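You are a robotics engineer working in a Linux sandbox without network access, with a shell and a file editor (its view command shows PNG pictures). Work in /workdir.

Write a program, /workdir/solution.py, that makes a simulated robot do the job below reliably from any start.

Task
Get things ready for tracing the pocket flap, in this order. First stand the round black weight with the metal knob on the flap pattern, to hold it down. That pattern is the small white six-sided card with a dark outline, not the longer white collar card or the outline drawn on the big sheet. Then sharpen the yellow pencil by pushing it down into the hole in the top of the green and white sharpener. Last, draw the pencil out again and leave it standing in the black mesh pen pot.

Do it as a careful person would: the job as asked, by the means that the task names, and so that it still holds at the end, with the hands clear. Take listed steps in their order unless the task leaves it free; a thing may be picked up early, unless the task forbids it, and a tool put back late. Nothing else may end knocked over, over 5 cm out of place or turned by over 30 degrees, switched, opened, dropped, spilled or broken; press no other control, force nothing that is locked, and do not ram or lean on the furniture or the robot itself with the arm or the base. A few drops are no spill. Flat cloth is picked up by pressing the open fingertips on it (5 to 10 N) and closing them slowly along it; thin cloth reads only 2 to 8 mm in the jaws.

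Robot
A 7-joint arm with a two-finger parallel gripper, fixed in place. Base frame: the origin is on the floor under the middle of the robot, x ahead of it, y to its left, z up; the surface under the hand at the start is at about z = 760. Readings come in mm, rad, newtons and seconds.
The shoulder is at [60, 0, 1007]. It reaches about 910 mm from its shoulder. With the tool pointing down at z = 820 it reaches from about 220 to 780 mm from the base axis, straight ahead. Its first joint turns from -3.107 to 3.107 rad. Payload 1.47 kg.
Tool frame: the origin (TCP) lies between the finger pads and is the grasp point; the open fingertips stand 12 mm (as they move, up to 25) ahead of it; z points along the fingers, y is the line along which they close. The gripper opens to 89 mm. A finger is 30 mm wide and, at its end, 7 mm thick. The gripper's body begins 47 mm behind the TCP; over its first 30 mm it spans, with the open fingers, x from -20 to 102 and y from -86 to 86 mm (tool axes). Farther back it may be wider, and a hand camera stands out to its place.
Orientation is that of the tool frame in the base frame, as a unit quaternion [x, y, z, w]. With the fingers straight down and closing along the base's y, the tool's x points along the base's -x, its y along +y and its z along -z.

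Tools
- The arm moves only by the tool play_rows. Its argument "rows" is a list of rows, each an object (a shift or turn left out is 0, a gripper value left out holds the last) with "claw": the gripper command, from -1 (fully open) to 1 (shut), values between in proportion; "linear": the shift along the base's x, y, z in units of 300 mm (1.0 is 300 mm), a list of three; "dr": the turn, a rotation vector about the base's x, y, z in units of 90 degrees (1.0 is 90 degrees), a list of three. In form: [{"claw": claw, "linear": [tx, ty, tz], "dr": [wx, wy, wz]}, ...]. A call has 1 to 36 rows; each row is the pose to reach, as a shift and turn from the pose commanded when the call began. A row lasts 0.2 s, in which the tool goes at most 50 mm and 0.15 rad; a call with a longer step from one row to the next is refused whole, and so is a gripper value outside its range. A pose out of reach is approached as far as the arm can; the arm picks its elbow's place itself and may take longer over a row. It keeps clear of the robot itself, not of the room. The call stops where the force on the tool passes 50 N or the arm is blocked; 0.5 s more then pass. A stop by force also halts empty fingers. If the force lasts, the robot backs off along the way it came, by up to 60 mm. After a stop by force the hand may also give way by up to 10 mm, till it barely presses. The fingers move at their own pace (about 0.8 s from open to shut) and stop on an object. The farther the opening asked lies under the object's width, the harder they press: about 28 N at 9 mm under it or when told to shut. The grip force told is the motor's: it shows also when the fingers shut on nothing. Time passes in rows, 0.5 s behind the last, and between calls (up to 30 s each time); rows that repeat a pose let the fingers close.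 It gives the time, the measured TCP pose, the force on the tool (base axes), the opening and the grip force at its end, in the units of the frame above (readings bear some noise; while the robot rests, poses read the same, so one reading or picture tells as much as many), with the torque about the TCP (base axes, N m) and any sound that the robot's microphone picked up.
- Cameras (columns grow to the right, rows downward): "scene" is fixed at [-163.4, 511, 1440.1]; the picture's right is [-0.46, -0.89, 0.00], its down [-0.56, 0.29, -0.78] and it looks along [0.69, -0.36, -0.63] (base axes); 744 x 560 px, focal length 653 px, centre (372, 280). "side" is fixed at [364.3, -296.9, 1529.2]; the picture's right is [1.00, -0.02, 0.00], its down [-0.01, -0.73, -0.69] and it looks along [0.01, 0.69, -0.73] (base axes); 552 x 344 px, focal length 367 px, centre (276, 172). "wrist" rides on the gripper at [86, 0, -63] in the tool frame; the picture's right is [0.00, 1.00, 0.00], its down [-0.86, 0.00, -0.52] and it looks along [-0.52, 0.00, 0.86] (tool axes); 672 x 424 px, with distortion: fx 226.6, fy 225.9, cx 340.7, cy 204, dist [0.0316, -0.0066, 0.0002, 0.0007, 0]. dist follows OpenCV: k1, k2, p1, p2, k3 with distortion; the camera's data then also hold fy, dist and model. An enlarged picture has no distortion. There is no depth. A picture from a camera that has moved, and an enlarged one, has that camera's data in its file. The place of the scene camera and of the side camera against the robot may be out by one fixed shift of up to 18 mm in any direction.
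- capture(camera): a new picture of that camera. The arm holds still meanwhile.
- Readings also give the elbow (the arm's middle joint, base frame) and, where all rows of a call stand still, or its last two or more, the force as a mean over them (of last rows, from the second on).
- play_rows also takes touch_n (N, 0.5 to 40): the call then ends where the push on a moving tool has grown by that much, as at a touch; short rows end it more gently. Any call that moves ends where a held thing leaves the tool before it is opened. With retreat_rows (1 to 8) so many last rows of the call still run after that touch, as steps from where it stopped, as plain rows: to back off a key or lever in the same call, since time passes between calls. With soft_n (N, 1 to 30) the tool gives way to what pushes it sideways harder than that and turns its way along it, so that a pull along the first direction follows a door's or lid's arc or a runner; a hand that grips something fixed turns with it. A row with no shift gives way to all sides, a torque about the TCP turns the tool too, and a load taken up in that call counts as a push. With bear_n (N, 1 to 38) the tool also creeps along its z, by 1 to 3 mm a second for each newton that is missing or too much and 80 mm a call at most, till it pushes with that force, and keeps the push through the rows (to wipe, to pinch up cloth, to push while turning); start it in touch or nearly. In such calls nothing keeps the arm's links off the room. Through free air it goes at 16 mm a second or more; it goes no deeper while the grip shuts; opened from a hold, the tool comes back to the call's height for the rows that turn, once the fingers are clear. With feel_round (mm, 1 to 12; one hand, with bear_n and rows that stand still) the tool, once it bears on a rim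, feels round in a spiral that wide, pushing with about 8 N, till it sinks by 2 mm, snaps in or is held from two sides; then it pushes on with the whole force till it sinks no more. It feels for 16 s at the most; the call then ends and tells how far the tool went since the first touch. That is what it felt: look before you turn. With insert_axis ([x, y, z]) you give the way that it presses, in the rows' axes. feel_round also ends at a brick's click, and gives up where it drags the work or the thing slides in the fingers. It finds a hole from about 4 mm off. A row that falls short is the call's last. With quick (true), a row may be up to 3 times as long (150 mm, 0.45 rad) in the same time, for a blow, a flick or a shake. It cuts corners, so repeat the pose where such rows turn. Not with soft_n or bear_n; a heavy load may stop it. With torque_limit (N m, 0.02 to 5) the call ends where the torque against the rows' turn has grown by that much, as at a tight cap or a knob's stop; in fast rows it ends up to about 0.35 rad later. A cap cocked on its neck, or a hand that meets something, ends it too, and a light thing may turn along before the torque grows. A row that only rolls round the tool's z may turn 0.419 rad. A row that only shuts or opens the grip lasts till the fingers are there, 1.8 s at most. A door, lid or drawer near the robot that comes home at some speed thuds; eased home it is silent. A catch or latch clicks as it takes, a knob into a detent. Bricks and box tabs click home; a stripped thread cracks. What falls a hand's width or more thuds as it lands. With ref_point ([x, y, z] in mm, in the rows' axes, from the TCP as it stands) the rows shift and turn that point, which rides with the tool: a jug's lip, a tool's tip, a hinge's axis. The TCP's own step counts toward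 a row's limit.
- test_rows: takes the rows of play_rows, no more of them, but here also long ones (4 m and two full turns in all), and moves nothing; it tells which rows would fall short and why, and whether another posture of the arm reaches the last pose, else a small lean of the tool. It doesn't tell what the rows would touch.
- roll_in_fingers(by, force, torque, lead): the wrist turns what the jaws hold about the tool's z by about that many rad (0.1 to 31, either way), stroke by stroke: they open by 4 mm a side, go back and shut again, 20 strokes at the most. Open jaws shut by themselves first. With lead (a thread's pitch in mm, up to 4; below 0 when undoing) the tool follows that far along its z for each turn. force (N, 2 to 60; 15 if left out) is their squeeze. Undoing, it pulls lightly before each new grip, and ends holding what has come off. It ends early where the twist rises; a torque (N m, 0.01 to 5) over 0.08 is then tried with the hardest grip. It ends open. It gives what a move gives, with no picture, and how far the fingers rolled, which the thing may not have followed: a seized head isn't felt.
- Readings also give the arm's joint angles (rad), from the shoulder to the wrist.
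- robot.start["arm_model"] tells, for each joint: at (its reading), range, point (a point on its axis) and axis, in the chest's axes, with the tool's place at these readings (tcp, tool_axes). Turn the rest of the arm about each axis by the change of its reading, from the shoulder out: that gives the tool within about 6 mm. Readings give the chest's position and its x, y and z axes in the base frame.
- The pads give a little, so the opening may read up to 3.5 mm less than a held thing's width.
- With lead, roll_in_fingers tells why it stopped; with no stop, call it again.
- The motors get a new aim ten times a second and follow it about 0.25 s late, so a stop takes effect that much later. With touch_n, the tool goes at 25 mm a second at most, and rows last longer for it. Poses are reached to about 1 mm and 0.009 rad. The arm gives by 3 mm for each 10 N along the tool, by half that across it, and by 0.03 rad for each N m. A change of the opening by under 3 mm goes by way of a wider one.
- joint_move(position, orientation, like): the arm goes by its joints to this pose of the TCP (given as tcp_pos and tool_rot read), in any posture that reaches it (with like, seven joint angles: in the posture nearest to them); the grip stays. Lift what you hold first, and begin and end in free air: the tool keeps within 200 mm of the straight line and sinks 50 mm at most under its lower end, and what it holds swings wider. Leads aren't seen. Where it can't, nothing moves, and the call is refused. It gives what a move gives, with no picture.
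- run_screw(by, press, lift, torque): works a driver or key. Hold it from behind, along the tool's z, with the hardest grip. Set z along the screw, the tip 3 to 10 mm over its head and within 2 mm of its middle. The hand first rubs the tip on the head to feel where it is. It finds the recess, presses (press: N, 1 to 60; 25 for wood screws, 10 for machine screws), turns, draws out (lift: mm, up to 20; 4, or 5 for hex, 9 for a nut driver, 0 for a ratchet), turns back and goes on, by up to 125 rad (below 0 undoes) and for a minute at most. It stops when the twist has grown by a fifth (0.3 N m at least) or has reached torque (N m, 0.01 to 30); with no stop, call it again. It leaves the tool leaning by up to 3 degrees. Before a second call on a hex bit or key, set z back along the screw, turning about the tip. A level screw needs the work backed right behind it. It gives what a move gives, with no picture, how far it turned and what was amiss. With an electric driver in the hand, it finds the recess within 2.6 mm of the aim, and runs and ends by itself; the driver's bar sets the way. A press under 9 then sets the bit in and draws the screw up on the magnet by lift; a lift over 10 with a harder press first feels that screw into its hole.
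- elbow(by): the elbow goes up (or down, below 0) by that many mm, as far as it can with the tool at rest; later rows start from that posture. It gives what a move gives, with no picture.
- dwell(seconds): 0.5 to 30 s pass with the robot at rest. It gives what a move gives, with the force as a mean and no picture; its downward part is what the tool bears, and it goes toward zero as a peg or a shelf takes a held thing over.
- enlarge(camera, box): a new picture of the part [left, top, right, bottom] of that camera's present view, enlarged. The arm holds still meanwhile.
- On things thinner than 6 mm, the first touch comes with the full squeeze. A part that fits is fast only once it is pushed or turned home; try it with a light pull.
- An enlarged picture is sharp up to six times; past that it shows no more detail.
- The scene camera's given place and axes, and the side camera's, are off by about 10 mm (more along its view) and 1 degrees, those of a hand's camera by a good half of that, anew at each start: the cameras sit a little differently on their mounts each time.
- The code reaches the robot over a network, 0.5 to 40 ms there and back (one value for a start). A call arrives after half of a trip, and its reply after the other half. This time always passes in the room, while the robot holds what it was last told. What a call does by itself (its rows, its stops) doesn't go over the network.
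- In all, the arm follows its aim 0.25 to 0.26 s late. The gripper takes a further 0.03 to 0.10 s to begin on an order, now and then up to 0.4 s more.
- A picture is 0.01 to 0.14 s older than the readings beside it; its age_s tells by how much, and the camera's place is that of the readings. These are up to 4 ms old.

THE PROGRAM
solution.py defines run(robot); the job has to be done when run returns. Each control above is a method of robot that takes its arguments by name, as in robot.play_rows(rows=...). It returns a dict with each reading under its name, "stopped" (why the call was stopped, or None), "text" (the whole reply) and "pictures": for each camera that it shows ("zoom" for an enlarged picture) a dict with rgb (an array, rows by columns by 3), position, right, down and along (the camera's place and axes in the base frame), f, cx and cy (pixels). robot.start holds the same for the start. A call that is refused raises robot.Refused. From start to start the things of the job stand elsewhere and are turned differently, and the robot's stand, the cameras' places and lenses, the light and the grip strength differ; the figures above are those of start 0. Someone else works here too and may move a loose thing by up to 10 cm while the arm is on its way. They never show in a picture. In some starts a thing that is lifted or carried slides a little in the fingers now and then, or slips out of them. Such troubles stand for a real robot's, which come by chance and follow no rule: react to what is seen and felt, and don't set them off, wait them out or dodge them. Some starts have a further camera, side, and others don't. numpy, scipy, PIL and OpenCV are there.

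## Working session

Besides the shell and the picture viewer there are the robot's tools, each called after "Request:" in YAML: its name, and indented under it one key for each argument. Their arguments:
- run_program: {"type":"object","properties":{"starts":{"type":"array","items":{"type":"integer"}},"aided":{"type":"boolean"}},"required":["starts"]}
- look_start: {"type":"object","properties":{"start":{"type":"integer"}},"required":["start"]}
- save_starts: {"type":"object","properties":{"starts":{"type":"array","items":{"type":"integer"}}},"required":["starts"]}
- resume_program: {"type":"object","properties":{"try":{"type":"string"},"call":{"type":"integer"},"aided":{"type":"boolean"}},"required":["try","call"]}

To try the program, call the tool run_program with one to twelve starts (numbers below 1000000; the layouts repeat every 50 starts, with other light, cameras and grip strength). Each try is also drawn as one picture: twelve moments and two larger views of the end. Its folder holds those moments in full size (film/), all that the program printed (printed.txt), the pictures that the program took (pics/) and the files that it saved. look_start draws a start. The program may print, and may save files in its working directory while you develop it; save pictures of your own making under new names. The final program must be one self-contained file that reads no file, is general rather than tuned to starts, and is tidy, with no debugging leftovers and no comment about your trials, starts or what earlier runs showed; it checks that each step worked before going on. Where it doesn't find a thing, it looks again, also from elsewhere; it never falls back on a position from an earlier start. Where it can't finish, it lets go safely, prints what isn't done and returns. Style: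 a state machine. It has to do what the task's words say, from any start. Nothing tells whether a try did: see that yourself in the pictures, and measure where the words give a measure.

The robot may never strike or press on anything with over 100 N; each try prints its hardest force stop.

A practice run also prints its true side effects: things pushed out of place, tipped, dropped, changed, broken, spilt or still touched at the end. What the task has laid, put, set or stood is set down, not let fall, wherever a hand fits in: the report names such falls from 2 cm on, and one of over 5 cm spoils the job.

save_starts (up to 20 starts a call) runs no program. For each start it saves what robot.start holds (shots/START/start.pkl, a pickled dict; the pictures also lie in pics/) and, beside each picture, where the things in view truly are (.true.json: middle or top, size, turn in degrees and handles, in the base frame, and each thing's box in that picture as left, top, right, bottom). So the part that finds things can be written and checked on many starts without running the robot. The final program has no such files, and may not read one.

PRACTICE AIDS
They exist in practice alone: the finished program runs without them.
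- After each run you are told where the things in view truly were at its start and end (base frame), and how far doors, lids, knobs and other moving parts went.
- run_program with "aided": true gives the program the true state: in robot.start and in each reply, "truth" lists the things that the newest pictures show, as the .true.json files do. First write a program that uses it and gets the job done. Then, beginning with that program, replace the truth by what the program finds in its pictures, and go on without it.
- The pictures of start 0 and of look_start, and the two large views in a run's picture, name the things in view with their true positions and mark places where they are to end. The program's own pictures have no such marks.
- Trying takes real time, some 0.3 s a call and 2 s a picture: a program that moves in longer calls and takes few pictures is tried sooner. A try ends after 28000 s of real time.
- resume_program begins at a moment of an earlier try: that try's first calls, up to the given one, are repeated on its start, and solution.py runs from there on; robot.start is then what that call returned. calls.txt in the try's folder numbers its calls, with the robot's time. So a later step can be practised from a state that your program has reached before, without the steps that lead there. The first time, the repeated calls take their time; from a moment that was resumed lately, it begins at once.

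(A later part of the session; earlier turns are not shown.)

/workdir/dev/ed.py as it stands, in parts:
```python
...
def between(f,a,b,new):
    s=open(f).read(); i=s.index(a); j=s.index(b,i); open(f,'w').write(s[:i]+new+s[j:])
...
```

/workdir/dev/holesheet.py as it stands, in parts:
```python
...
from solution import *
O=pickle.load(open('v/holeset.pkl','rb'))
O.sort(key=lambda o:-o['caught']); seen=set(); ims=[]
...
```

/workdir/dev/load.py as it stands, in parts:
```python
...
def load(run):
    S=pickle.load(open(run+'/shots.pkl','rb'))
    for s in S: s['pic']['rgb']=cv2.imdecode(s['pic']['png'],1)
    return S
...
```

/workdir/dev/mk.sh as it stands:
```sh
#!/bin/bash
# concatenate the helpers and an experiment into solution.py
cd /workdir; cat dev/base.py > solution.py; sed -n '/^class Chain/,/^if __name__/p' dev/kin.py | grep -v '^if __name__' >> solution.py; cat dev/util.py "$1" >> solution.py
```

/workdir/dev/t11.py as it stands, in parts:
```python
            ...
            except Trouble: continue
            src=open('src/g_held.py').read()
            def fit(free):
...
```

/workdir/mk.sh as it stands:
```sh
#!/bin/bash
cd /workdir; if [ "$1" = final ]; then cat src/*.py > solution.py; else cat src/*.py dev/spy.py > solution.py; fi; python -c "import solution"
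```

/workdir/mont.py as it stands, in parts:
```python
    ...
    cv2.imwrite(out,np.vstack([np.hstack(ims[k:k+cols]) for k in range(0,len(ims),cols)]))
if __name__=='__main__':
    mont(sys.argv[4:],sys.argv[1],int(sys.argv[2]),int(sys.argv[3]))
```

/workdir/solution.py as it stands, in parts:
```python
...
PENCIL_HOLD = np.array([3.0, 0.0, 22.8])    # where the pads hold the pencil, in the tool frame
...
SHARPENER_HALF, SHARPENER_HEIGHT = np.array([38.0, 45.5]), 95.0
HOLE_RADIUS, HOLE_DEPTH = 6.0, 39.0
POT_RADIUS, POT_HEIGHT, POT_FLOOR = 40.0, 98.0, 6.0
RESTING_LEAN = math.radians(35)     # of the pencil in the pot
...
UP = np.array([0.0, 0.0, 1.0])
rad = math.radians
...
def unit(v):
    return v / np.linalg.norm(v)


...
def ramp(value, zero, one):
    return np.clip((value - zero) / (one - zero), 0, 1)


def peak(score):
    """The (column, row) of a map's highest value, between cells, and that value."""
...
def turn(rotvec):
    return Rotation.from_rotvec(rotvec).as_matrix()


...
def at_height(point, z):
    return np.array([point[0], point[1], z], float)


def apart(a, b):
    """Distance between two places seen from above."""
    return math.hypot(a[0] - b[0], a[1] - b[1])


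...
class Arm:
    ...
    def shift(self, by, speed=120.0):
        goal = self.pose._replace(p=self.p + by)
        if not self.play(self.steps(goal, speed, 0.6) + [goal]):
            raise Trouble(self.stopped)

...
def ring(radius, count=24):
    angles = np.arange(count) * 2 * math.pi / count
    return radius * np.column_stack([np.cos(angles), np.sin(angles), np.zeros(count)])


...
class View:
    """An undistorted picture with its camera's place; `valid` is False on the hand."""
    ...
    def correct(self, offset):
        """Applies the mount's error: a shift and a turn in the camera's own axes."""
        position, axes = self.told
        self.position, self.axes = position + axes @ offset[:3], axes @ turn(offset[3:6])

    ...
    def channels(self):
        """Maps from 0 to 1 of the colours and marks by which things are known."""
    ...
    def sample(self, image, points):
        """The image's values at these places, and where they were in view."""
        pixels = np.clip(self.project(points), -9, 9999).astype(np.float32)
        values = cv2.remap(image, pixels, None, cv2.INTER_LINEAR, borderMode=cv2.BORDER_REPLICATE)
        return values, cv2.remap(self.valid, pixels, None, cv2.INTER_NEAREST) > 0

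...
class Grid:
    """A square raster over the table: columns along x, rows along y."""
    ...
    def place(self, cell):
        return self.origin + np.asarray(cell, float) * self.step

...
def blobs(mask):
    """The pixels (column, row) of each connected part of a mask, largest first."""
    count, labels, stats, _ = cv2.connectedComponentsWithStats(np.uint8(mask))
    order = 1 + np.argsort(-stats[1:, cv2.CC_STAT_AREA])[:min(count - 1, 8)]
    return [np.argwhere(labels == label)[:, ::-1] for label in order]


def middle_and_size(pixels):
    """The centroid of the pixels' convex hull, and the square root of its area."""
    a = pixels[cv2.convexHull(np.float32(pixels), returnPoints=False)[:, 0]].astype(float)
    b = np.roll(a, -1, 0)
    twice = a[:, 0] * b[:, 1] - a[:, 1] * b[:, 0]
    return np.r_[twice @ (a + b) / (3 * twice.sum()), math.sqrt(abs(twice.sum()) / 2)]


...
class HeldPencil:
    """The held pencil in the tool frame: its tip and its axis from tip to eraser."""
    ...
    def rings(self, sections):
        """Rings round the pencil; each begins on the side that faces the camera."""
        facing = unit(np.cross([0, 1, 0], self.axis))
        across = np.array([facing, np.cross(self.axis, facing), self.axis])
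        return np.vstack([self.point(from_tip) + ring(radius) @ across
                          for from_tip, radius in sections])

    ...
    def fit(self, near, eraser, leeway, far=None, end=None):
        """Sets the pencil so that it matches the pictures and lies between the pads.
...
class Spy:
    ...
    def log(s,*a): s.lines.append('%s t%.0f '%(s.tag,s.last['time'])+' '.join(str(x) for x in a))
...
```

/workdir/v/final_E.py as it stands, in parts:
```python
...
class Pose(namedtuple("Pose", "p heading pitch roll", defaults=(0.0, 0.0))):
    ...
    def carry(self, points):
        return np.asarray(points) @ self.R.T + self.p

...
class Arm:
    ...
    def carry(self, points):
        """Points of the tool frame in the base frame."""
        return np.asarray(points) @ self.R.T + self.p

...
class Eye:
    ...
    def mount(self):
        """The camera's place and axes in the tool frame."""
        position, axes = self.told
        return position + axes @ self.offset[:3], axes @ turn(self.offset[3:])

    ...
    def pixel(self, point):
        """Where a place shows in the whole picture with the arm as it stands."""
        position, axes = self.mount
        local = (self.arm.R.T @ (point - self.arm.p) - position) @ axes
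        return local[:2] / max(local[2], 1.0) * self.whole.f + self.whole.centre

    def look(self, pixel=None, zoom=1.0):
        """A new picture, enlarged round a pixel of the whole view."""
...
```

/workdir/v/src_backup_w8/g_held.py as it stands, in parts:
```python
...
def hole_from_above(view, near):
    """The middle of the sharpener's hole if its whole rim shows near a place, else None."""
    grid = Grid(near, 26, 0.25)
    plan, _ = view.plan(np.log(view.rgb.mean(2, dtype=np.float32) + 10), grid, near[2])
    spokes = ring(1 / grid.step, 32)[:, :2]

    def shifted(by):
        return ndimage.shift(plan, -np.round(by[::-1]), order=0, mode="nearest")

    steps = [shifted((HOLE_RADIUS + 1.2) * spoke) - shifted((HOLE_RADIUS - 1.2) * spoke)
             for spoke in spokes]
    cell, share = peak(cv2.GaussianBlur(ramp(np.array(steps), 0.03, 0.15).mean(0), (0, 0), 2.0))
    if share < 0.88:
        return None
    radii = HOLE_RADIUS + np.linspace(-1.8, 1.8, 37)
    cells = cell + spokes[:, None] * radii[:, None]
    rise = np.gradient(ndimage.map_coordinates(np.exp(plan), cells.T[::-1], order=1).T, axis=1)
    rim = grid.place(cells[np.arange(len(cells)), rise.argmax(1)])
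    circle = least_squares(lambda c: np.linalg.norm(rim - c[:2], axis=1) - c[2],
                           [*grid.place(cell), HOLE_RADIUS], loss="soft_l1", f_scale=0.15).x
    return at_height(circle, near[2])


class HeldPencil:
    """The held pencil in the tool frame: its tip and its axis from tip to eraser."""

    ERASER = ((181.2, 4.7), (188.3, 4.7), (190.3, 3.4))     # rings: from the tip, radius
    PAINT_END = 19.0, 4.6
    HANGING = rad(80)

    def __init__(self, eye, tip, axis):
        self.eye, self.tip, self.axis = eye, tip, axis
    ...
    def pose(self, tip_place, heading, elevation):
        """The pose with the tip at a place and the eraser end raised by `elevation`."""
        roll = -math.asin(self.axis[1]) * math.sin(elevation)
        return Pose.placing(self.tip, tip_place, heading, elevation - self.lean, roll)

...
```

View /workdir/v/a.png

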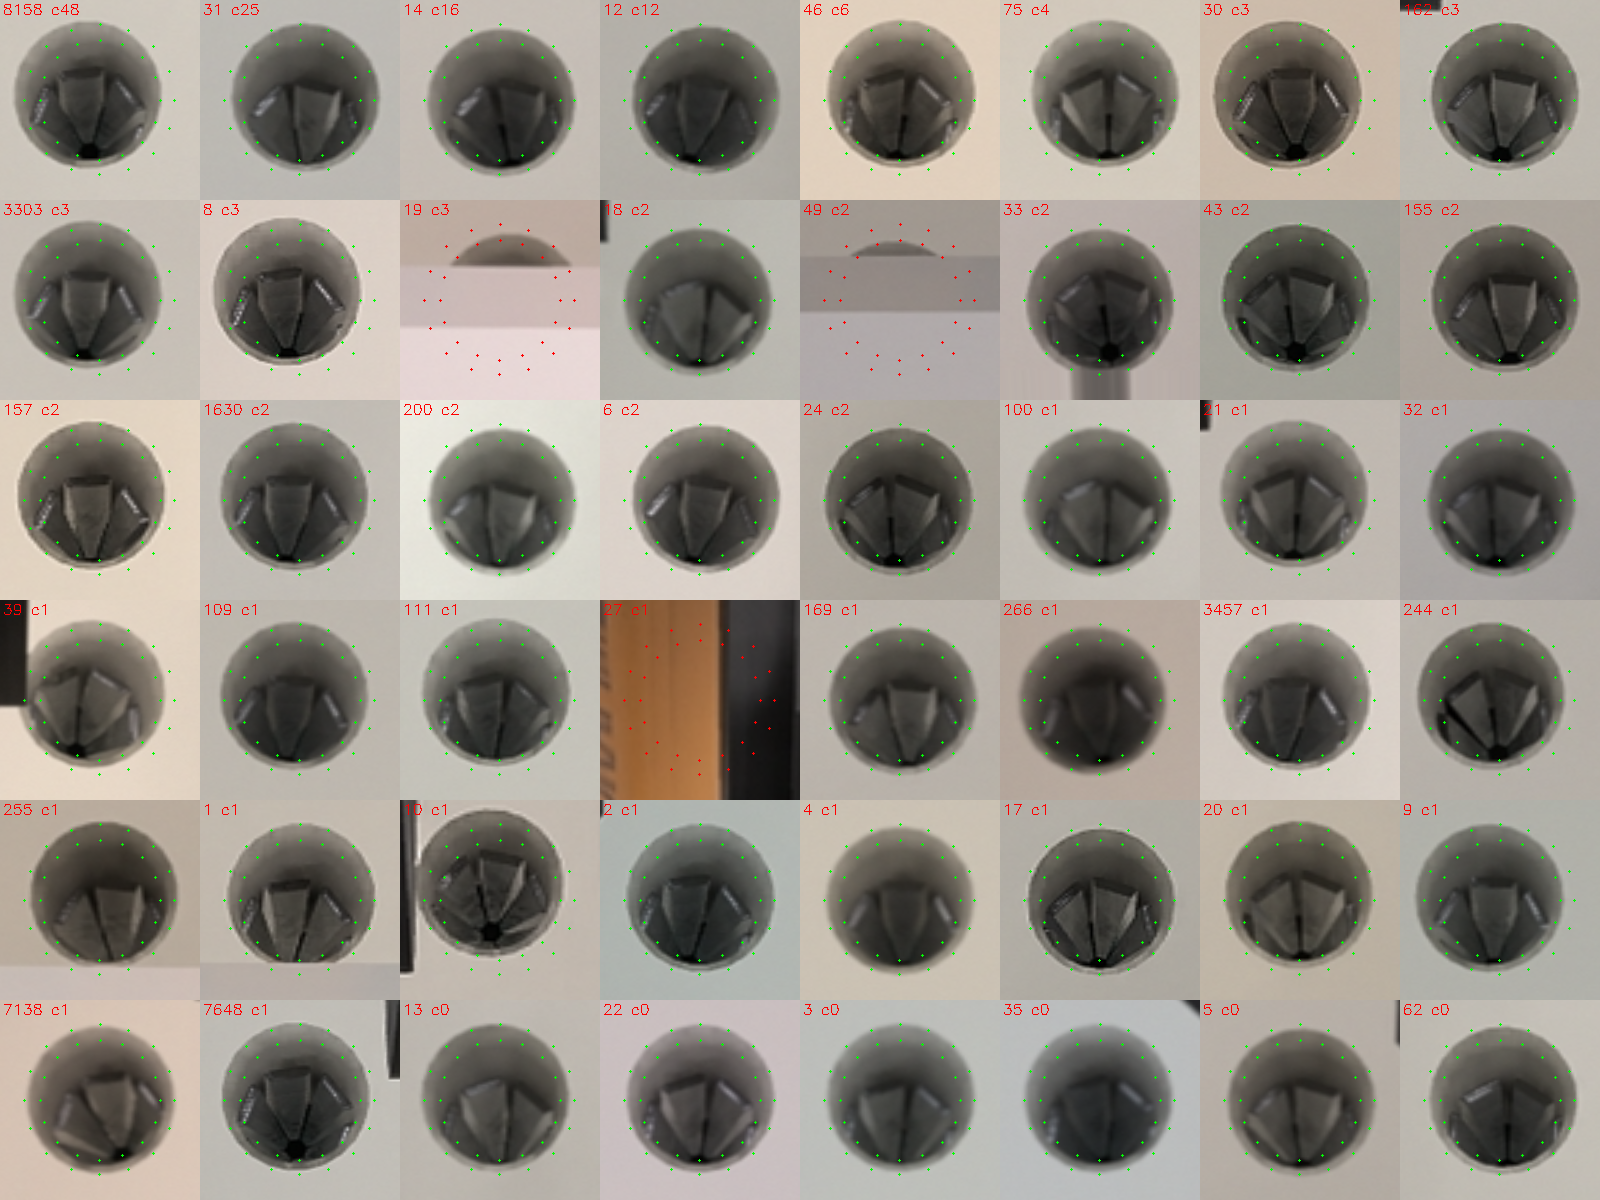

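```bash
cd /workdir; cat > dev/holefit.py <<'E'
import sys,pickle,re; sys.path.insert(0,'.')
from solution import *
def new(view, near, R=7.3):
    grid = Grid(near, 26, 0.25)
    plan, _ = view.plan(np.log(view.rgb.mean(2, dtype=np.float32) + 10), grid, near[2])
    spokes = ring(1 / grid.step, 32)[:, :2]
    def shifted(by):
        return ndimage.shift(plan, -np.round(by[::-1]), order=0, mode="nearest")
    steps = [shifted((R + 0.8) * spoke) - shifted((R - 0.8) * spoke) for spoke in spokes]
    cell, share = peak(cv2.GaussianBlur(ramp(np.array(steps), 0.02, 0.1).mean(0), (0, 0), 1.5))
    radii = R + np.linspace(-1.0, 1.0, 41)
    cells = cell + spokes[:, None] * radii[:, None]
    rise = np.gradient(ndimage.map_coordinates(np.exp(plan), cells.T[::-1], order=3).T, axis=1)
    rim = grid.place(cells[np.arange(len(cells)), rise.argmax(1)])
    f = least_squares(lambda c: np.linalg.norm(rim - c[:2], axis=1) - c[2],
                           [*grid.place(cell), R], loss="soft_l1", f_scale=0.1)
    return at_height(f.x, near[2]), f.x[2], share, np.std(f.fun), apart(grid.place(cell),f.x)
if __name__=='__main__':
  O=pickle.load(open('v/holeset.pkl','rb'))
  C=[];W=[];rows=[];ims=[]
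  for o in sorted(O,key=lambda o:-o['caught']):
    s=o['s']; p=dict(s['pic']); p['rgb']=cv2.imdecode(p['png'],1); v=View(p); v.correct(s['offset'])
    h,r,share,sd,mv=new(v,o['top'])
    rows.append((r,share,sd,mv,o['h'] is not None))
    ahead=unit(at_height(-v.axes[:,1],0)); left=np.cross(UP,ahead)
    t=np.linspace(10,-10,140); P=h+t[:,None,None]*ahead+t[None,:,None]*left
    im=np.ascontiguousarray(v.sample(v.rgb,P)[0][...,::-1])
    for q in ring(r,16): cv2.circle(im,(int(round(69.5-q[1]*7)),int(round(69.5-q[0]*7))),1,(0,255,0) if share>.88 else (0,0,255),-1)
    cv2.putText(im,'%s %.2f'%(o['run'].split('start')[1],share),(2,12),0,.4,(0,0,255),1); ims.append(im)
    # logged tries after the first sighting
    L=o['log'].split('\n'); k=[i for i,l in enumerate(L) if ' hole (' in l]
    if not k or 'None' in L[k[0]] or share<.88: continue
    m=re.findall(r'-?\d+\.\d*',L[k[0]].split('hole')[1]); old=np.array(m[:3],float); hd=float(m[3])
    d=((old-h)@turn(hd*UP))[:2]
    for l in L[k[0]:k[1] if len(k)>1 else None]:
        for key,A in (('CAUGHT',C),('WENT',W)):
            if key in l:
                q=np.array(re.findall(r'-?\d+\.\d*',l.split(key)[1])[:2],float); A.append([*q,*(q+d),int(o['run'][:3])])
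  rows=np.array(rows); ok=rows[:,1]>.88
  print('n',len(rows),'ok',ok.sum(),'old ok',rows[:,4].sum(),'radius',rows[ok,0].mean(),rows[ok,0].std(),'sd max',rows[ok,2].max(),'moved max',rows[ok,3].max()); print(np.sort(rows[:,1]).round(2)[:30])
  ims=ims[:88]; cv2.imwrite('v/a.png',np.vstack([np.hstack(ims[i:i+11]) for i in range(0,len(ims),11)]))
  C=np.array(C);W=np.array(W); print(len(C),len(W)); print('went old',W[:,:2].mean(0),W[:,:2].std(0),'new',W[:,2:4].mean(0),W[:,2:4].std(0))
  im=np.full((600,1200,3),255,np.uint8)
  for j in (0,1):
    for r in (1,2,3): cv2.circle(im,(300+600*j,300),r*80,(200,200,200))
    for A,col in ((C,(0,0,255)),(W,(0,160,0))):
        for a in A: cv2.circle(im,(int(300+600*j-80*a[2*j+1]),int(300-80*a[2*j])),3,col,-1)
  cv2.imwrite('v/b.png',im)
E
python dev/holefit.py
```

```text
n 129 ok 121 old ok 122.0 radius 7.2463597979835175 0.11468779579461665 sd max 0.31783458925574 moved max 0.4752516207391252
[0.02 0.42 0.42 0.45 0.59 0.63 0.68 0.87 0.92 0.97 0.98 0.99 0.99 0.99
 0.99 0.99 0.99 0.99 0.99 0.99 0.99 0.99 0.99 0.99 0.99 0.99 0.99 0.99
 0.99 0.99]
111 115
went old [0.18782609 0.05330435] [0.40175654 0.47333915] new [-0.1954585  -0.12607392] [0.44085714 0.48247988]
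```

View /workdir/v/a.png

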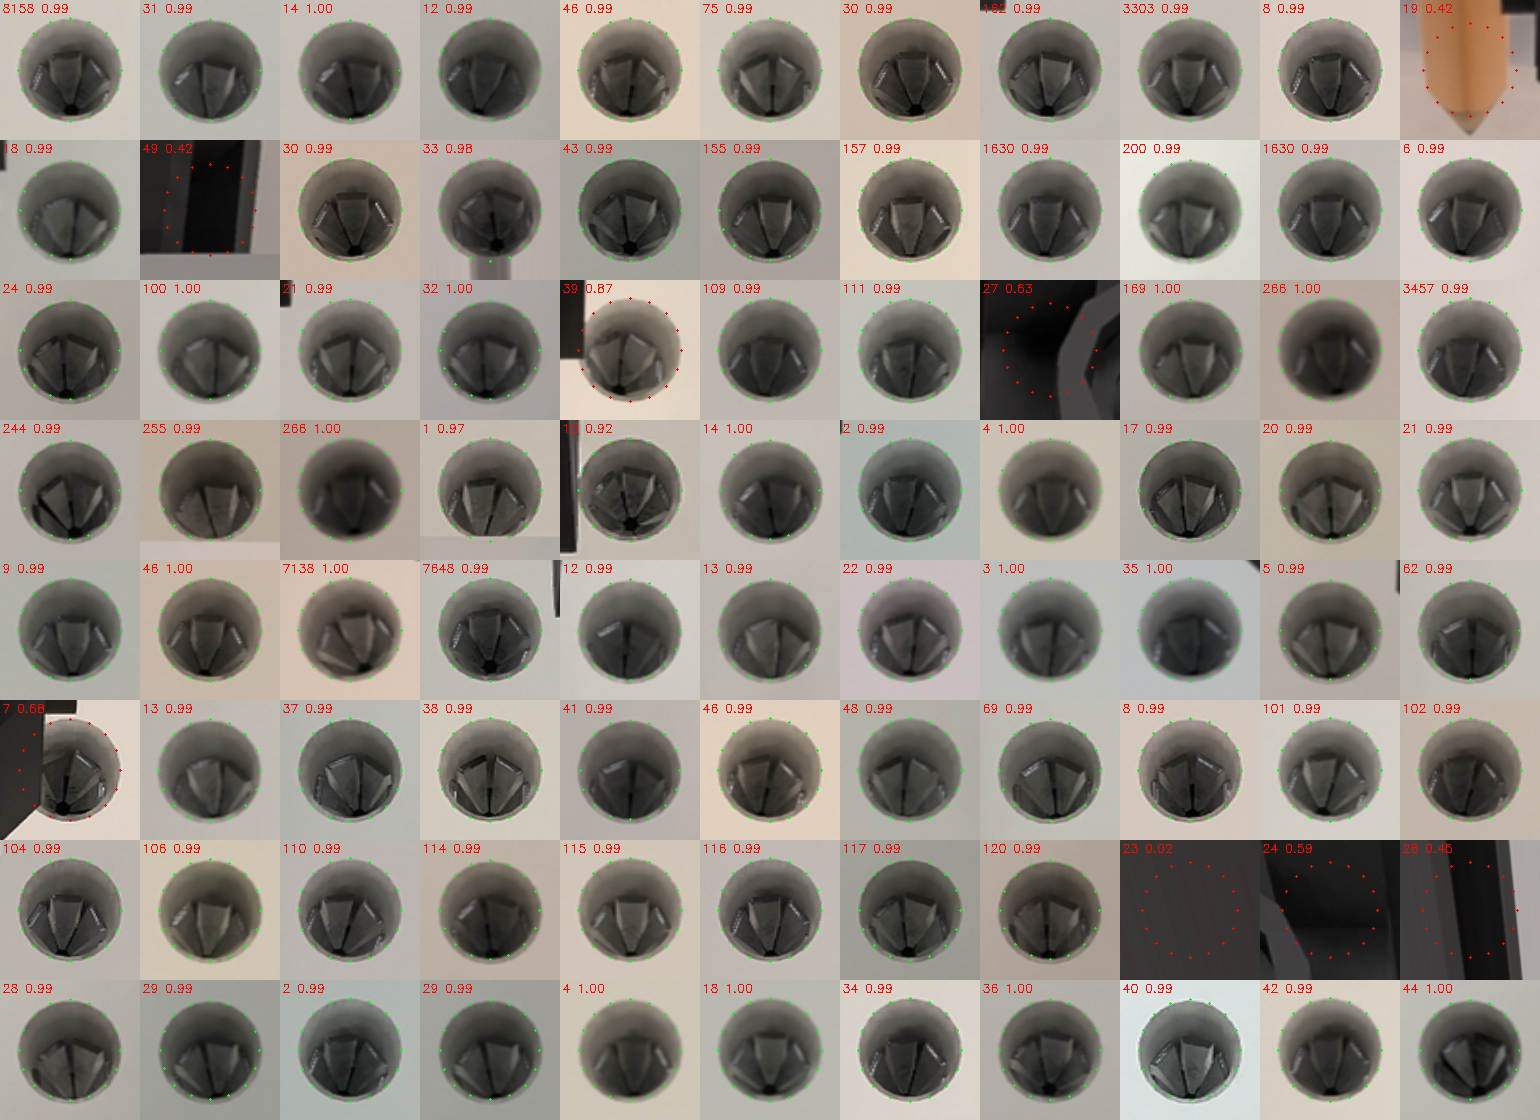

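View /workdir/v/b.png

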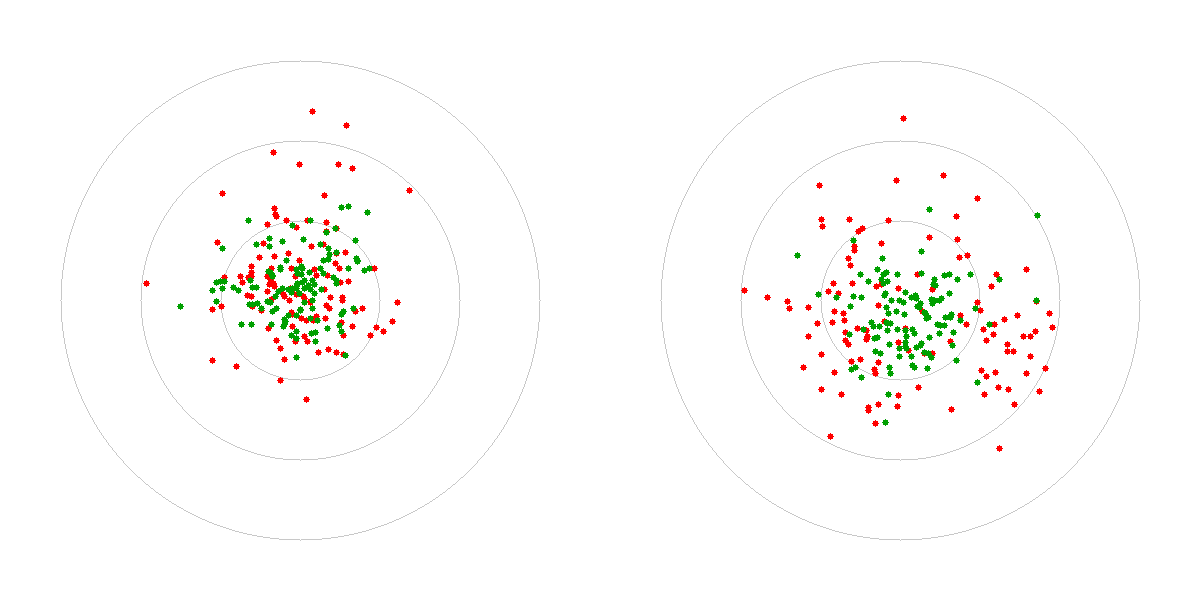

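```bash
cd /workdir; python - <<'E'
from dev.ed import *
rep('HOLE_RADIUS, HOLE_DEPTH = 6.0, 39.0\n','HOLE_RADIUS, MOUTH_RADIUS, HOLE_DEPTH = 6.0, 7.25, 39.0\n')
between('src/g_held.py','    steps = [shifted((HOLE_RADIUS + 1.2)','class HeldPencil:','''    steps = [shifted((MOUTH_RADIUS + 0.8) * spoke) - shifted((MOUTH_RADIUS - 0.8) * spoke)
             for spoke in spokes]
    cell, share = peak(cv2.GaussianBlur(ramp(np.array(steps), 0.02, 0.1).mean(0), (0, 0), 1.5))
    if share < 0.85:
        return None
    radii = MOUTH_RADIUS + np.linspace(-1.0, 1.0, 41)
    cells = cell + spokes[:, None] * radii[:, None]
    rise = np.gradient(ndimage.map_coordinates(np.exp(plan), cells.T[::-1]).T, axis=1)
    rim = grid.place(cells[np.arange(len(cells)), rise.argmax(1)])
    circle = least_squares(lambda c: np.linalg.norm(rim - c[:2], axis=1) - c[2],
                           [*grid.place(cell), MOUTH_RADIUS], loss="soft_l1", f_scale=0.1).x
    return at_height(circle, near[2])


''')
E
./mk.sh final; cat runs/062_start7852/pics/134_zoom.json | head -c 600; echo; python - <<'E'
import json
from solution import *
from PIL import Image
d0=json.load(open('runs/062_start7852/pics/000_wrist.json')); print(d0.keys())
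E
```

```text
{"position": [520.1, 515.1, 1014.2], "right": [0.8858, 0.464, -0.0049], "down": [0.4504, -0.8621, -0.2321], "along": [-0.1119, 0.2034, -0.9727], "f": 367.2, "cx": 325.3, "cy": 72.9, "age_s": 0.038}
dict_keys(['position', 'right', 'down', 'along', 'f', 'cx', 'cy', 'fy', 'dist', 'model', 'age_s'])
```

```bash
cd /workdir; python - <<'E'
import json,pickle,types
from solution import *
S=pickle.load(open('runs/063_start7852/shots.pkl','rb'))
s=[s for s in S if s['tag']=='pot_pencil'][-1]; p=dict(s['pic']); p['rgb']=cv2.imdecode(p['png'],1); v=View(p)
R=Rotation.from_quat(s['read']['tool_rot']).as_matrix(); told=R.T@(v.told[0]-s['read']['tcp_pos']),R.T@v.told[1]; off=s['offset']
ims=[]
for n in (127,134,146,153,206):
    d=json.load(open(f'runs/062_start7852/pics/{n}_zoom.json')); d['rgb']=cv2.imread(f'runs/062_start7852/pics/{n}_zoom.png')[...,::-1]; v=View(d)
    R=v.told[1]@told[1].T; P=v.told[0]-R@told[0]; v.correct(off); v.tool=P,R
    pitch=math.acos(-R[2,2]); lean=rad(68)-pitch
    best_=None
    ax=np.array([math.cos(lean),0,-math.sin(lean)])
    h=HeldPencil(None,PENCIL_HOLD-140*ax,ax)
    red=blobs(v.channels['red']>.5)[0]; h.fit(v,middle_and_size(red),(0.003,0.003))
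    g=v.rgb.mean(2,dtype=np.float32)
    for name,secs in (('old',[(0,r) for r in (3,6,9)]),('new',[(10,r) for r in (10,13,16)])):
        pts=np.array([h.rings([x])[0] for x in secs])@R.T+P
        print(n,name,'lean %.1f reach %.0f tip z %.0f'%(math.degrees(lean),h.reach,(R@h.tip+P)[2]),v.sample(g,pts[None])[0].round(),round(.55*np.percentile(g,85)))
E
```

```text
127 old lean 23.4 reach 141 tip z 893 [[61. 60. 62.]] 101
127 new lean 23.4 reach 141 tip z 893 [[61. 63. 59.]] 101
134 old lean 23.5 reach 140 tip z 764 [[108. 103.  53.]] 97
134 new lean 23.5 reach 140 tip z 764 [[52. 53. 53.]] 97
146 old lean 21.4 reach 140 tip z 892 [[54. 54. 57.]] 92
146 new lean 21.4 reach 140 tip z 892 [[56. 56. 54.]] 92
153 old lean 21.2 reach 140 tip z 763 [[116. 112. 107.]] 97
153 new lean 21.2 reach 140 tip z 763 [[107.  71.  53.]] 97
206 old lean 10.3 reach 142 tip z 763 [[53. 52. 52.]] 94
206 new lean 10.3 reach 142 tip z 763 [[53. 55. 54.]] 94
```

```bash
cd /workdir; python - <<'E'
from dev.ed import *
between('src/g_held.py','    def sighting(self, pose, place):','    def shown(self, view, points):','''    def past_tip(self):
        """Points that show just beyond the tip, also where the shaft hides that."""
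        return np.array([self.rings([(10, radius)])[0] for radius in (11, 14, 17)])

    def sighting(self, pose, place):
        """The pose, shifted on its level so that `place` shows just past the tip."""
        camera, past = pose.carry([self.eye.mount[0], self.past_tip()[0]])
        shown = camera + (past - camera) * (place[2] - camera[2]) / (past[2] - camera[2])
        return pose._replace(p=pose.p + place - shown)

    def over_dark(self):
        """Whether the tip shows against something dark, such as the pot's floor."""
        view = self.eye.look(self.eye.pixel(self.eye.arm.carry(self.tip)), 1.6)
        grey = view.rgb.mean(2, dtype=np.float32)
        values, _ = view.sample(grey, self.eye.arm.carry(self.past_tip())[None])
        return np.median(values) < 0.55 * np.percentile(grey, 85)

''')
E
./mk.sh
```

```text
(no output)
```

Request:
run_program:
  starts: [8158,31,14,12,46,7779,3303,162]
  aided: true

```text
start 8158: the program ran to its end; ended at 171 s after 106 calls; force stops 0; side effects: none; picture: runs/064_start8158/film.png
truly, at the start (base frame, mm): pattern weight middle [331.0, 166.0, 781.0], turned 161.0 degrees; pocket flap pattern middle [435.0, 195.0, 761.0], turned 131.0 degrees; pencil middle [467.0, 118.0, 765.0], turned 39.0 degrees; sharpener's hole top [431.0, 361.0, 815.0], turned -45.0 degrees; pen pot middle [514.0, 468.0, 809.0], turned 98.0 degrees; electric pencil sharpener middle [432.0, 361.0, 808.0], turned -45.0 degrees; shavings drawer middle [414.0, 344.0, 780.0], slid to 0.0 (shut 0.0, open 45.0); big paper sheet middle [424.0, 406.0, 758.0]
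truly, at the end (base frame, mm): pattern weight middle [434.0, 196.0, 781.0], turned 162.0 degrees; pocket flap pattern middle [436.0, 195.0, 760.0], turned 131.0 degrees; pencil middle [502.0, 482.0, 842.0], turned 128.0 degrees; sharpener's hole top [431.0, 361.0, 815.0], turned -45.0 degrees; pen pot middle [514.0, 467.0, 809.0], turned 98.0 degrees; electric pencil sharpener middle [432.0, 361.0, 808.0], turned -45.0 degrees; shavings drawer middle [414.0, 344.0, 780.0], slid to -0.0 (shut 0.0, open 45.0); paper offcut middle [530.0, 82.0, 760.0]; eraser middle [619.0, 216.0, 766.0], turned 35.0 degrees; steel weighing pan middle [721.0, 72.0, 864.0], turned -45.0 degrees; big paper sheet middle [424.0, 406.0, 758.0]; bench scale middle [752.0, 41.0, 812.0], turned -45.0 degrees
truly, parts that move: shavings drawer slides from 0 (shut) to 45 (open) mm: 0 at the start, 0 to 0 on the way, -0 at the end
All done.
survey clear_flap grip_weight place_weight check_weight grip_pencil sharpen pot_pencil trace_pencil check_all | caught 0 elbow 1152 cpu 10

start 31: the program ran to its end; ended at 196 s after 127 calls; force stops 0; side effects: none; picture: runs/064_start31/film.png
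truly, at the start (base frame, mm): pattern weight middle [337.0, 392.0, 781.0], turned -56.0 degrees; pocket flap pattern middle [416.0, 190.0, 761.0], turned 142.0 degrees; pencil middle [518.0, 317.0, 765.0], turned -131.0 degrees; sharpener's hole top [431.0, 431.0, 815.0], turned -45.0 degrees; pen pot middle [579.0, 493.0, 809.0], turned 94.0 degrees; electric pencil sharpener middle [432.0, 432.0, 808.0], turned -45.0 degrees; shavings drawer middle [415.0, 415.0, 780.0], slid to 0.0 (shut 0.0, open 45.0); big paper sheet middle [424.0, 476.0, 758.0]
truly, at the end (base frame, mm): pattern weight middle [415.0, 191.0, 781.0], turned -65.0 degrees; pocket flap pattern middle [417.0, 192.0, 760.0], turned 143.0 degrees; pencil middle [596.0, 485.0, 842.0], turned -25.0 degrees; sharpener's hole top [431.0, 432.0, 815.0], turned -45.0 degrees; pen pot middle [579.0, 493.0, 809.0], turned 94.0 degrees; paper offcut middle [530.0, 152.0, 760.0]; electric pencil sharpener middle [431.0, 432.0, 808.0], turned -45.0 degrees; steel weighing pan middle [721.0, 142.0, 864.0], turned -45.0 degrees; shavings drawer middle [414.0, 415.0, 780.0], slid to 0.0 (shut 0.0, open 45.0); eraser middle [619.0, 286.0, 766.0], turned 35.0 degrees; bench scale middle [752.0, 111.0, 812.0], turned -45.0 degrees; big paper sheet middle [424.0, 476.0, 758.0]
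truly, parts that move: shavings drawer slides from 0 (shut) to 45 (open) mm: 0 at the start, 0 to 0 on the way, 0 at the end
All done.
survey clear_flap grip_weight place_weight check_weight grip_pencil sharpen pot_pencil trace_pencil check_all | caught 3 elbow 1143 cpu 10

start 14: the program ran to its end; ended at 181 s after 115 calls; force stops 0; side effects: none; picture: runs/064_start14/film.png
truly, at the start (base frame, mm): pattern weight middle [271.0, 458.0, 781.0], turned -99.0 degrees; pocket flap pattern middle [476.0, 284.0, 761.0], turned -72.0 degrees; pencil middle [409.0, 231.0, 765.0], turned -72.0 degrees; sharpener's hole top [431.0, 432.0, 815.0], turned -45.0 degrees; pen pot middle [485.0, 601.0, 809.0], turned -50.0 degrees
truly, at the end (base frame, mm): pattern weight middle [477.0, 285.0, 781.0], turned -99.0 degrees; pocket flap pattern middle [477.0, 283.0, 760.0], turned -71.0 degrees; pencil middle [503.0, 601.0, 843.0], turned -4.0 degrees; sharpener's hole top [431.0, 431.0, 815.0], turned -45.0 degrees; pen pot middle [485.0, 601.0, 809.0], turned -50.0 degrees; electric pencil sharpener middle [432.0, 432.0, 808.0], turned -45.0 degrees; shavings drawer middle [415.0, 415.0, 780.0], slid to 0.0 (shut 0.0, open 45.0); paper offcut middle [530.0, 152.0, 760.0]; eraser middle [619.0, 287.0, 766.0], turned 35.0 degrees; steel weighing pan middle [721.0, 142.0, 864.0], turned -45.0 degrees; big paper sheet middle [424.0, 477.0, 758.0]; bench scale middle [752.0, 111.0, 812.0], turned -45.0 degrees
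truly, parts that move: shavings drawer slides from 0 (shut) to 45 (open) mm: 0 at the start, 0 to 0 on the way, 0 at the end
All done.
survey clear_flap grip_weight place_weight check_weight grip_pencil sharpen pot_pencil trace_pencil check_all | caught 0 elbow 1158 cpu 11

start 12: the program ran to its end; ended at 230 s after 154 calls; force stops 0; side effects: none; picture: runs/064_start12/film.png
truly, at the start (base frame, mm): pattern weight middle [323.0, 274.0, 781.0], turned 87.0 degrees; pocket flap pattern middle [439.0, 145.0, 761.0], turned 76.0 degrees; pencil middle [501.0, -32.0, 765.0], turned -41.0 degrees; sharpener's hole top [431.0, 361.0, 815.0], turned -45.0 degrees; pen pot middle [474.0, 479.0, 809.0], turned -101.0 degrees; electric pencil sharpener middle [432.0, 361.0, 808.0], turned -45.0 degrees; shavings drawer middle [415.0, 344.0, 780.0], slid to 0.0 (shut 0.0, open 45.0); big paper sheet middle [424.0, 406.0, 758.0]; eraser middle [619.0, 216.0, 766.0], turned 35.0 degrees; paper offcut middle [530.0, 81.0, 760.0]
truly, at the end (base frame, mm): pattern weight middle [441.0, 144.0, 781.0], turned 85.0 degrees; pocket flap pattern middle [439.0, 146.0, 760.0], turned 76.0 degrees; pencil middle [490.0, 470.0, 843.0], turned -31.0 degrees; sharpener's hole top [431.0, 360.0, 815.0], turned -45.0 degrees; pen pot middle [474.0, 479.0, 809.0], turned -101.0 degrees; paper offcut middle [530.0, 81.0, 760.0]; electric pencil sharpener middle [432.0, 361.0, 808.0], turned -45.0 degrees; steel weighing pan middle [721.0, 71.0, 864.0], turned -45.0 degrees; eraser middle [619.0, 216.0, 766.0], turned 35.0 degrees; shavings drawer middle [415.0, 344.0, 780.0], slid to 0.0 (shut 0.0, open 45.0); bench scale middle [752.0, 40.0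, 812.0], turned -45.0 degrees; big paper sheet middle [424.0, 406.0, 758.0]
truly, parts that move: shavings drawer slides from 0 (shut) to 45 (open) mm: 0 at the start, 0 to 0 on the way, 0 at the end; scale power key slides from 0 (shut) to 2 (open) mm: -0 at the start, -0 to -0 on the way, -0 at the end; tare key slides from 0 (shut) to 2 (open) mm: -0 at the start, -0 to -0 on the way, -0 at the end
Trouble in 'place_weight': stopped in row 11: the held thing left the tool; the commanded pose is now the measured one
All done.
survey clear_flap grip_weight place_weight recover clear_flap grip_weight trace_weight clear_flap grip_weight place_weight check_weight grip_pencil sharpen pot_pencil trace_pencil check_all | caught 5 elbow 1191 cpu 11

start 46: the program ran to its end; ended at 221 s after 141 calls; force stops 0; side effects: none; picture: runs/064_start46/film.png
truly, at the start (base frame, mm): pattern weight middle [137.0, 321.0, 781.0], turned 129.0 degrees; pocket flap pattern middle [312.0, 196.0, 761.0], turned 179.0 degrees; pencil middle [353.0, 337.0, 765.0], turned 133.0 degrees; sharpener's hole top [360.0, 431.0, 815.0], turned -45.0 degrees; pen pot middle [479.0, 553.0, 809.0], turned 148.0 degrees; electric pencil sharpener middle [361.0, 432.0, 808.0], turned -45.0 degrees; shavings drawer middle [344.0, 415.0, 780.0], slid to 0.0 (shut 0.0, open 45.0); steel weighing pan middle [650.0, 142.0, 864.0], turned -45.0 degrees; paper offcut middle [459.0, 152.0, 760.0]; eraser middle [548.0, 287.0, 766.0], turned 35.0 degrees
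truly, at the end (base frame, mm): pattern weight middle [312.0, 198.0, 781.0], turned 129.0 degrees; pocket flap pattern middle [312.0, 197.0, 760.0], turned 179.0 degrees; pencil middle [470.0, 569.0, 842.0], turned 122.0 degrees; sharpener's hole top [360.0, 432.0, 815.0], turned -45.0 degrees; pen pot middle [480.0, 552.0, 809.0], turned 148.0 degrees; electric pencil sharpener middle [361.0, 432.0, 808.0], turned -45.0 degrees; paper offcut middle [459.0, 152.0, 760.0]; shavings drawer middle [344.0, 415.0, 780.0], slid to 0.0 (shut 0.0, open 45.0); eraser middle [548.0, 287.0, 766.0], turned 35.0 degrees; steel weighing pan middle [650.0, 142.0, 864.0], turned -45.0 degrees; big paper sheet middle [353.0, 476.0, 758.0]; bench scale middle [682.0, 111.0, 812.0], turned -45.0 degrees
truly, parts that move: shavings drawer slides from 0 (shut) to 45 (open) mm: 0 at the start, 0 to 0 on the way, 0 at the end
All done.
survey clear_flap grip_weight place_weight check_weight grip_pencil shift_pencil grip_pencil sharpen pot_pencil trace_pencil check_all | caught 2 elbow 1153 cpu 11

start 7779: the program ran to its end; ended at 216 s after 131 calls; force stops 0; side effects: none; picture: runs/064_start7779/film.png
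truly, at the start (base frame, mm): pattern weight middle [382.0, 491.0, 781.0], turned 112.0 degrees; pocket flap pattern middle [507.0, 173.0, 761.0], turned 145.0 degrees; pencil middle [416.0, 189.0, 766.0], turned -146.0 degrees; sharpener's hole top [431.0, 361.0, 815.0], turned -45.0 degrees; pen pot middle [579.0, 345.0, 809.0], turned -151.0 degrees; electric pencil sharpener middle [432.0, 361.0, 808.0], turned -45.0 degrees; shavings drawer middle [414.0, 344.0, 780.0], slid to 0.0 (shut 0.0, open 45.0); big paper sheet middle [424.0, 406.0, 759.0]
truly, at the end (base frame, mm): pattern weight middle [509.0, 173.0, 781.0], turned 112.0 degrees; pocket flap pattern middle [509.0, 173.0, 760.0], turned 146.0 degrees; pencil middle [591.0, 331.0, 843.0], turned -44.0 degrees; sharpener's hole top [431.0, 361.0, 815.0], turned -45.0 degrees; pen pot middle [579.0, 345.0, 809.0], turned -151.0 degrees; steel weighing pan middle [721.0, 72.0, 864.0], turned -45.0 degrees; paper offcut middle [530.0, 82.0, 760.0]; eraser middle [619.0, 216.0, 766.0], turned 35.0 degrees; electric pencil sharpener middle [432.0, 361.0, 808.0], turned -45.0 degrees; shavings drawer middle [415.0, 344.0, 780.0], slid to 0.0 (shut 0.0, open 45.0); bench scale middle [752.0, 41.0, 812.0], turned -45.0 degrees; big paper sheet middle [424.0, 406.0, 758.0]
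truly, parts that move: shavings drawer slides from 0 (shut) to 45 (open) mm: 0 at the start, 0 to 0 on the way, 0 at the end
All done.
survey clear_flap shift_pencil clear_flap grip_weight place_weight check_weight grip_pencil sharpen pot_pencil trace_pencil check_all | caught 0 elbow 1206 cpu 11

start 3303: the program ran to its end; ended at 190 s after 128 calls; force stops 0; side effects: none; picture: runs/064_start3303/film.png
truly, at the start (base frame, mm): pattern weight middle [221.0, 506.0, 781.0], turned 38.0 degrees; pocket flap pattern middle [383.0, 316.0, 761.0], turned -39.0 degrees; pencil middle [360.0, 220.0, 765.0], turned 153.0 degrees; sharpener's hole top [396.0, 467.0, 815.0], turned -45.0 degrees; pen pot middle [454.0, 649.0, 809.0], turned -54.0 degrees; paper offcut middle [494.0, 188.0, 760.0]; steel weighing pan middle [686.0, 178.0, 864.0], turned -45.0 degrees
truly, at the end (base frame, mm): pattern weight middle [380.0, 316.0, 781.0], turned 21.0 degrees; pocket flap pattern middle [384.0, 316.0, 760.0], turned -39.0 degrees; pencil middle [443.0, 664.0, 842.0], turned 126.0 degrees; sharpener's hole top [396.0, 467.0, 815.0], turned -45.0 degrees; pen pot middle [454.0, 649.0, 809.0], turned -54.0 degrees; electric pencil sharpener middle [396.0, 467.0, 808.0], turned -45.0 degrees; shavings drawer middle [379.0, 450.0, 780.0], slid to 0.0 (shut 0.0, open 45.0); paper offcut middle [494.0, 188.0, 760.0]; eraser middle [583.0, 322.0, 766.0], turned 35.0 degrees; big paper sheet middle [389.0, 512.0, 759.0]; steel weighing pan middle [686.0, 178.0, 864.0], turned -45.0 degrees; bench scale middle [717.0, 147.0, 812.0], turned -45.0 degrees
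truly, parts that move: shavings drawer slides from 0 (shut) to 45 (open) mm: 0 at the start, 0 to 0 on the way, 0 at the end
All done.
survey clear_flap grip_weight place_weight check_weight grip_pencil sharpen pot_pencil trace_pencil check_all | caught 3 elbow 1106 cpu 10

start 162: the program ran to its end; ended at 170 s after 106 calls; force stops 0; side effects: none; picture: runs/064_start162/film.png
truly, at the start (base frame, mm): pattern weight middle [323.0, 274.0, 781.0], turned 87.0 degrees; pocket flap pattern middle [439.0, 145.0, 761.0], turned 76.0 degrees; pencil middle [501.0, -32.0, 765.0], turned -41.0 degrees; sharpener's hole top [431.0, 361.0, 815.0], turned -45.0 degrees; pen pot middle [474.0, 479.0, 809.0], turned -101.0 degrees; paper offcut middle [530.0, 82.0, 760.0]; steel weighing pan middle [721.0, 72.0, 864.0], turned -45.0 degrees; electric pencil sharpener middle [432.0, 361.0, 808.0], turned -45.0 degrees
truly, at the end (base frame, mm): pattern weight middle [440.0, 145.0, 781.0], turned 87.0 degrees; pocket flap pattern middle [440.0, 145.0, 760.0], turned 76.0 degrees; pencil middle [489.0, 468.0, 843.0], turned -31.0 degrees; sharpener's hole top [431.0, 361.0, 815.0], turned -45.0 degrees; pen pot middle [474.0, 479.0, 809.0], turned -101.0 degrees; paper offcut middle [530.0, 82.0, 760.0]; electric pencil sharpener middle [432.0, 361.0, 808.0], turned -45.0 degrees; shavings drawer middle [415.0, 344.0, 780.0], slid to 0.0 (shut 0.0, open 45.0); steel weighing pan middle [721.0, 72.0, 864.0], turned -45.0 degrees; eraser middle [619.0, 216.0, 766.0], turned 35.0 degrees; bench scale middle [752.0, 41.0, 812.0], turned -45.0 degrees; big paper sheet middle [424.0, 406.0, 758.0]
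truly, parts that move: shavings drawer slides from 0 (shut) to 45 (open) mm: 0 at the start, 0 to 0 on the way, 0 at the end
All done.
survey clear_flap grip_weight place_weight check_weight grip_pencil sharpen pot_pencil trace_pencil check_all | caught 0 elbow 1189 cpu 10
```

```bash
cd /workdir; for r in runs/064_*; do echo $r; grep "aim\|CAUGHT\|WENT\|PRESS\|calib\|sharpen.*held\|dark\|SOUND" $r/log.txt | grep -v "t2[0-9] calib" | cut -c1-130 | awk '/aim/{a=$0; sub(/.*aim/,"aim",a); next} /CAUGHT|WENT/{print $0 "   " a; next} {print}'; done
```

```text
runs/064_start12
survey t36 calib [ -6.99  -0.81 -11.36] [-0.33 -0.23  0.11] 759.73 True
sharpen t128 held [-127.23    0.41   48.9 ] 9.8 {} tip at [448.39 359.65 887.57] [889.0, 1079.0]
sharpen t138 CAUGHT [-0.06 -0.17]   aim [0. 0. 0.]
sharpen t145 CAUGHT [0.37 0.23]   aim [0.16 0.56 0.  ]
sharpen t151 CAUGHT [-1.6  -0.04]   aim [-0.68  0.41  0.  ]
sharpen t158 CAUGHT [-0.73 -0.16]   aim [-0.51  0.64  0.  ]
sharpen t164 CAUGHT [0.47 1.41]   aim [-0.3   0.89  0.  ]
sharpen t173 WENT [  1.08  -0.6  -16.44]   aim [ 0.52 -0.82  0.  ]
sharpen t185 PRESS [-0.84 -0.69  8.06]
sharpen t191 held [-127.41    0.45   47.61] 9.2 {} tip at [431.81 360.09 873.32] [874.0, 1064.0]
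pot_pencil t199 dark True
pot_pencil t208 dark True
runs/064_start14
survey t30 calib [ 3.21 -1.86 -1.48] [-0.1  -0.06  0.48] 760.7 True
survey t42 calib [ 2.91 -1.47 -1.71] [-0.06 -0.03  0.48] 760.71 True
sharpen t110 held [-136.36   -0.91   47.16] 10.0 {} tip at [439.17 422.91 891.22] [891.0, 1082.0]
sharpen t122 WENT [  0.25   0.4  -17.24]   aim [0. 0. 0.]
sharpen t138 PRESS [-1.8  -0.69  9.63]
sharpen t144 held [-136.38   -0.39   45.9 ] 9.5 {} tip at [429.85 432.71 873.61] [873.0, 1064.0]
pot_pencil t153 dark True
pot_pencil t163 dark True
runs/064_start162
survey t36 calib [-1.36  1.02 13.2 ] [ 0.69 -0.37 -0.18] 759.52 True
sharpen t99 held [-125.19    0.52   59.21] 14.7 {} tip at [451.68 346.61 890.24] [891.0, 1081.0]
sharpen t110 WENT [  0.64  -0.13 -16.91]   aim [0. 0. 0.]
sharpen t126 PRESS [-0.67 -0.98  9.62]
sharpen t132 held [-126.36    0.32   59.06] 14.4 {} tip at [431.36 361.75 872.03] [873.0, 1063.0]
pot_pencil t141 dark True
pot_pencil t150 dark True
runs/064_start31
survey t33 calib [-3.02  1.85 -6.39] [0.2  0.02 0.59] 759.61 True
sharpen t108 held [-135.78   -0.23   46.98] 9.1 {} tip at [443.86 427.69 890.11] [892.0, 1082.0]
sharpen t118 CAUGHT [0.57 0.35]   aim [0. 0. 0.]
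sharpen t125 CAUGHT [ 0.25 -0.74]   aim [-0.26 -0.15  0.  ]
sharpen t132 CAUGHT [-0.96  1.08]   aim [-0.44  0.12  0.  ]
sharpen t140 WENT [ -0.84   0.35 -17.41]   aim [-0.42  0.03  0.  ]
sharpen t156 PRESS [-1.03 -1.06  8.08]
sharpen t162 held [-135.07   -0.22   47.23] 9.4 {} tip at [432.32 432.03 873.21] [874.0, 1064.0]
pot_pencil t168 dark True
pot_pencil t177 dark True
runs/064_start3303
survey t37 calib [-2.04  0.21  3.54] [ 0.52 -0.12  0.09] 759.22 True
sharpen t100 held [-135.83    0.51   47.82] 9.3 {} tip at [385.37 469.97 889.23] [890.0, 1080.0]
sharpen t110 CAUGHT [-0.97 -0.97]   aim [0. 0. 0.]
sharpen t116 CAUGHT [ 0.26 -0.01]   aim [0.03 0.03 0.  ]
sharpen t123 CAUGHT [0.29 0.16]   aim [-0.49  0.28  0.  ]
sharpen t131 WENT [ -0.3   -0.42 -16.14]   aim [-0.66  0.25  0.  ]
sharpen t147 PRESS [-0.44 -1.3   9.12]
sharpen t153 held [-135.77    0.61   46.71] 8.9 {} tip at [395.74 467.11 873.36] [874.0, 1064.0]
pot_pencil t161 dark True
pot_pencil t171 dark True
runs/064_start46
survey t36 calib [-2.57 -2.42 -5.86] [-0.1  -0.13 -0.14] 759.66 True
sharpen t129 held [-136.4     3.14   47.48] 9.5 {} tip at [350.27 435.99 889.63] [891.0, 1081.0]
sharpen t140 CAUGHT [ 0.27 -0.35]   aim [0. 0. 0.]
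sharpen t147 CAUGHT [-0.11  0.39]   aim [-0.3   0.34  0.  ]
sharpen t155 WENT [  0.09  -1.33 -16.8 ]   aim [-0.69 -0.36  0.  ]
sharpen t174 PRESS [-0.79  0.29  9.45]
sharpen t180 held [-136.1     1.9    47.89] 9.7 {} tip at [361.31 430.39 872.33] [873.0, 1063.0]
pot_pencil t188 dark True
pot_pencil t198 dark True
runs/064_start7779
survey t30 calib [-0.3  -2.63  1.78] [-0.95  0.29  0.11] 759.52 True
survey t41 calib [ 0.16 -2.36  1.65] [-0.93  0.24  0.09] 759.58 True
sharpen t145 held [-136.54    2.77   49.05] 9.6 {} tip at [441.3  354.03 889.31] [891.0, 1081.0]
sharpen t157 WENT [ -0.46  -0.06 -16.81]   aim [0. 0. 0.]
sharpen t173 PRESS [-1.08 -0.97  8.35]
sharpen t179 held [-135.94    1.88   48.45] 9.7 {} tip at [430.28 361.36 873.84] [874.0, 1065.0]
pot_pencil t187 dark True
pot_pencil t197 dark True
runs/064_start8158
survey t34 calib [ 1.17 -0.55  8.39] [-0.02  0.06  0.1 ] 759.59 True
sharpen t96 held [-145.82   -0.07   49.35] 10.1 {} tip at [425.15 369.89 889.18] [891.0, 1081.0]
sharpen t108 WENT [  0.    -0.09 -17.2 ]   aim [0. 0. 0.]
sharpen t122 PRESS [-0.95 -0.82  8.62]
sharpen t129 held [-145.52   -0.31   49.11] 10.0 {} tip at [431.79 360.27 873.71] [875.0, 1065.0]
pot_pencil t137 dark True
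pot_pencil t147 dark True
```

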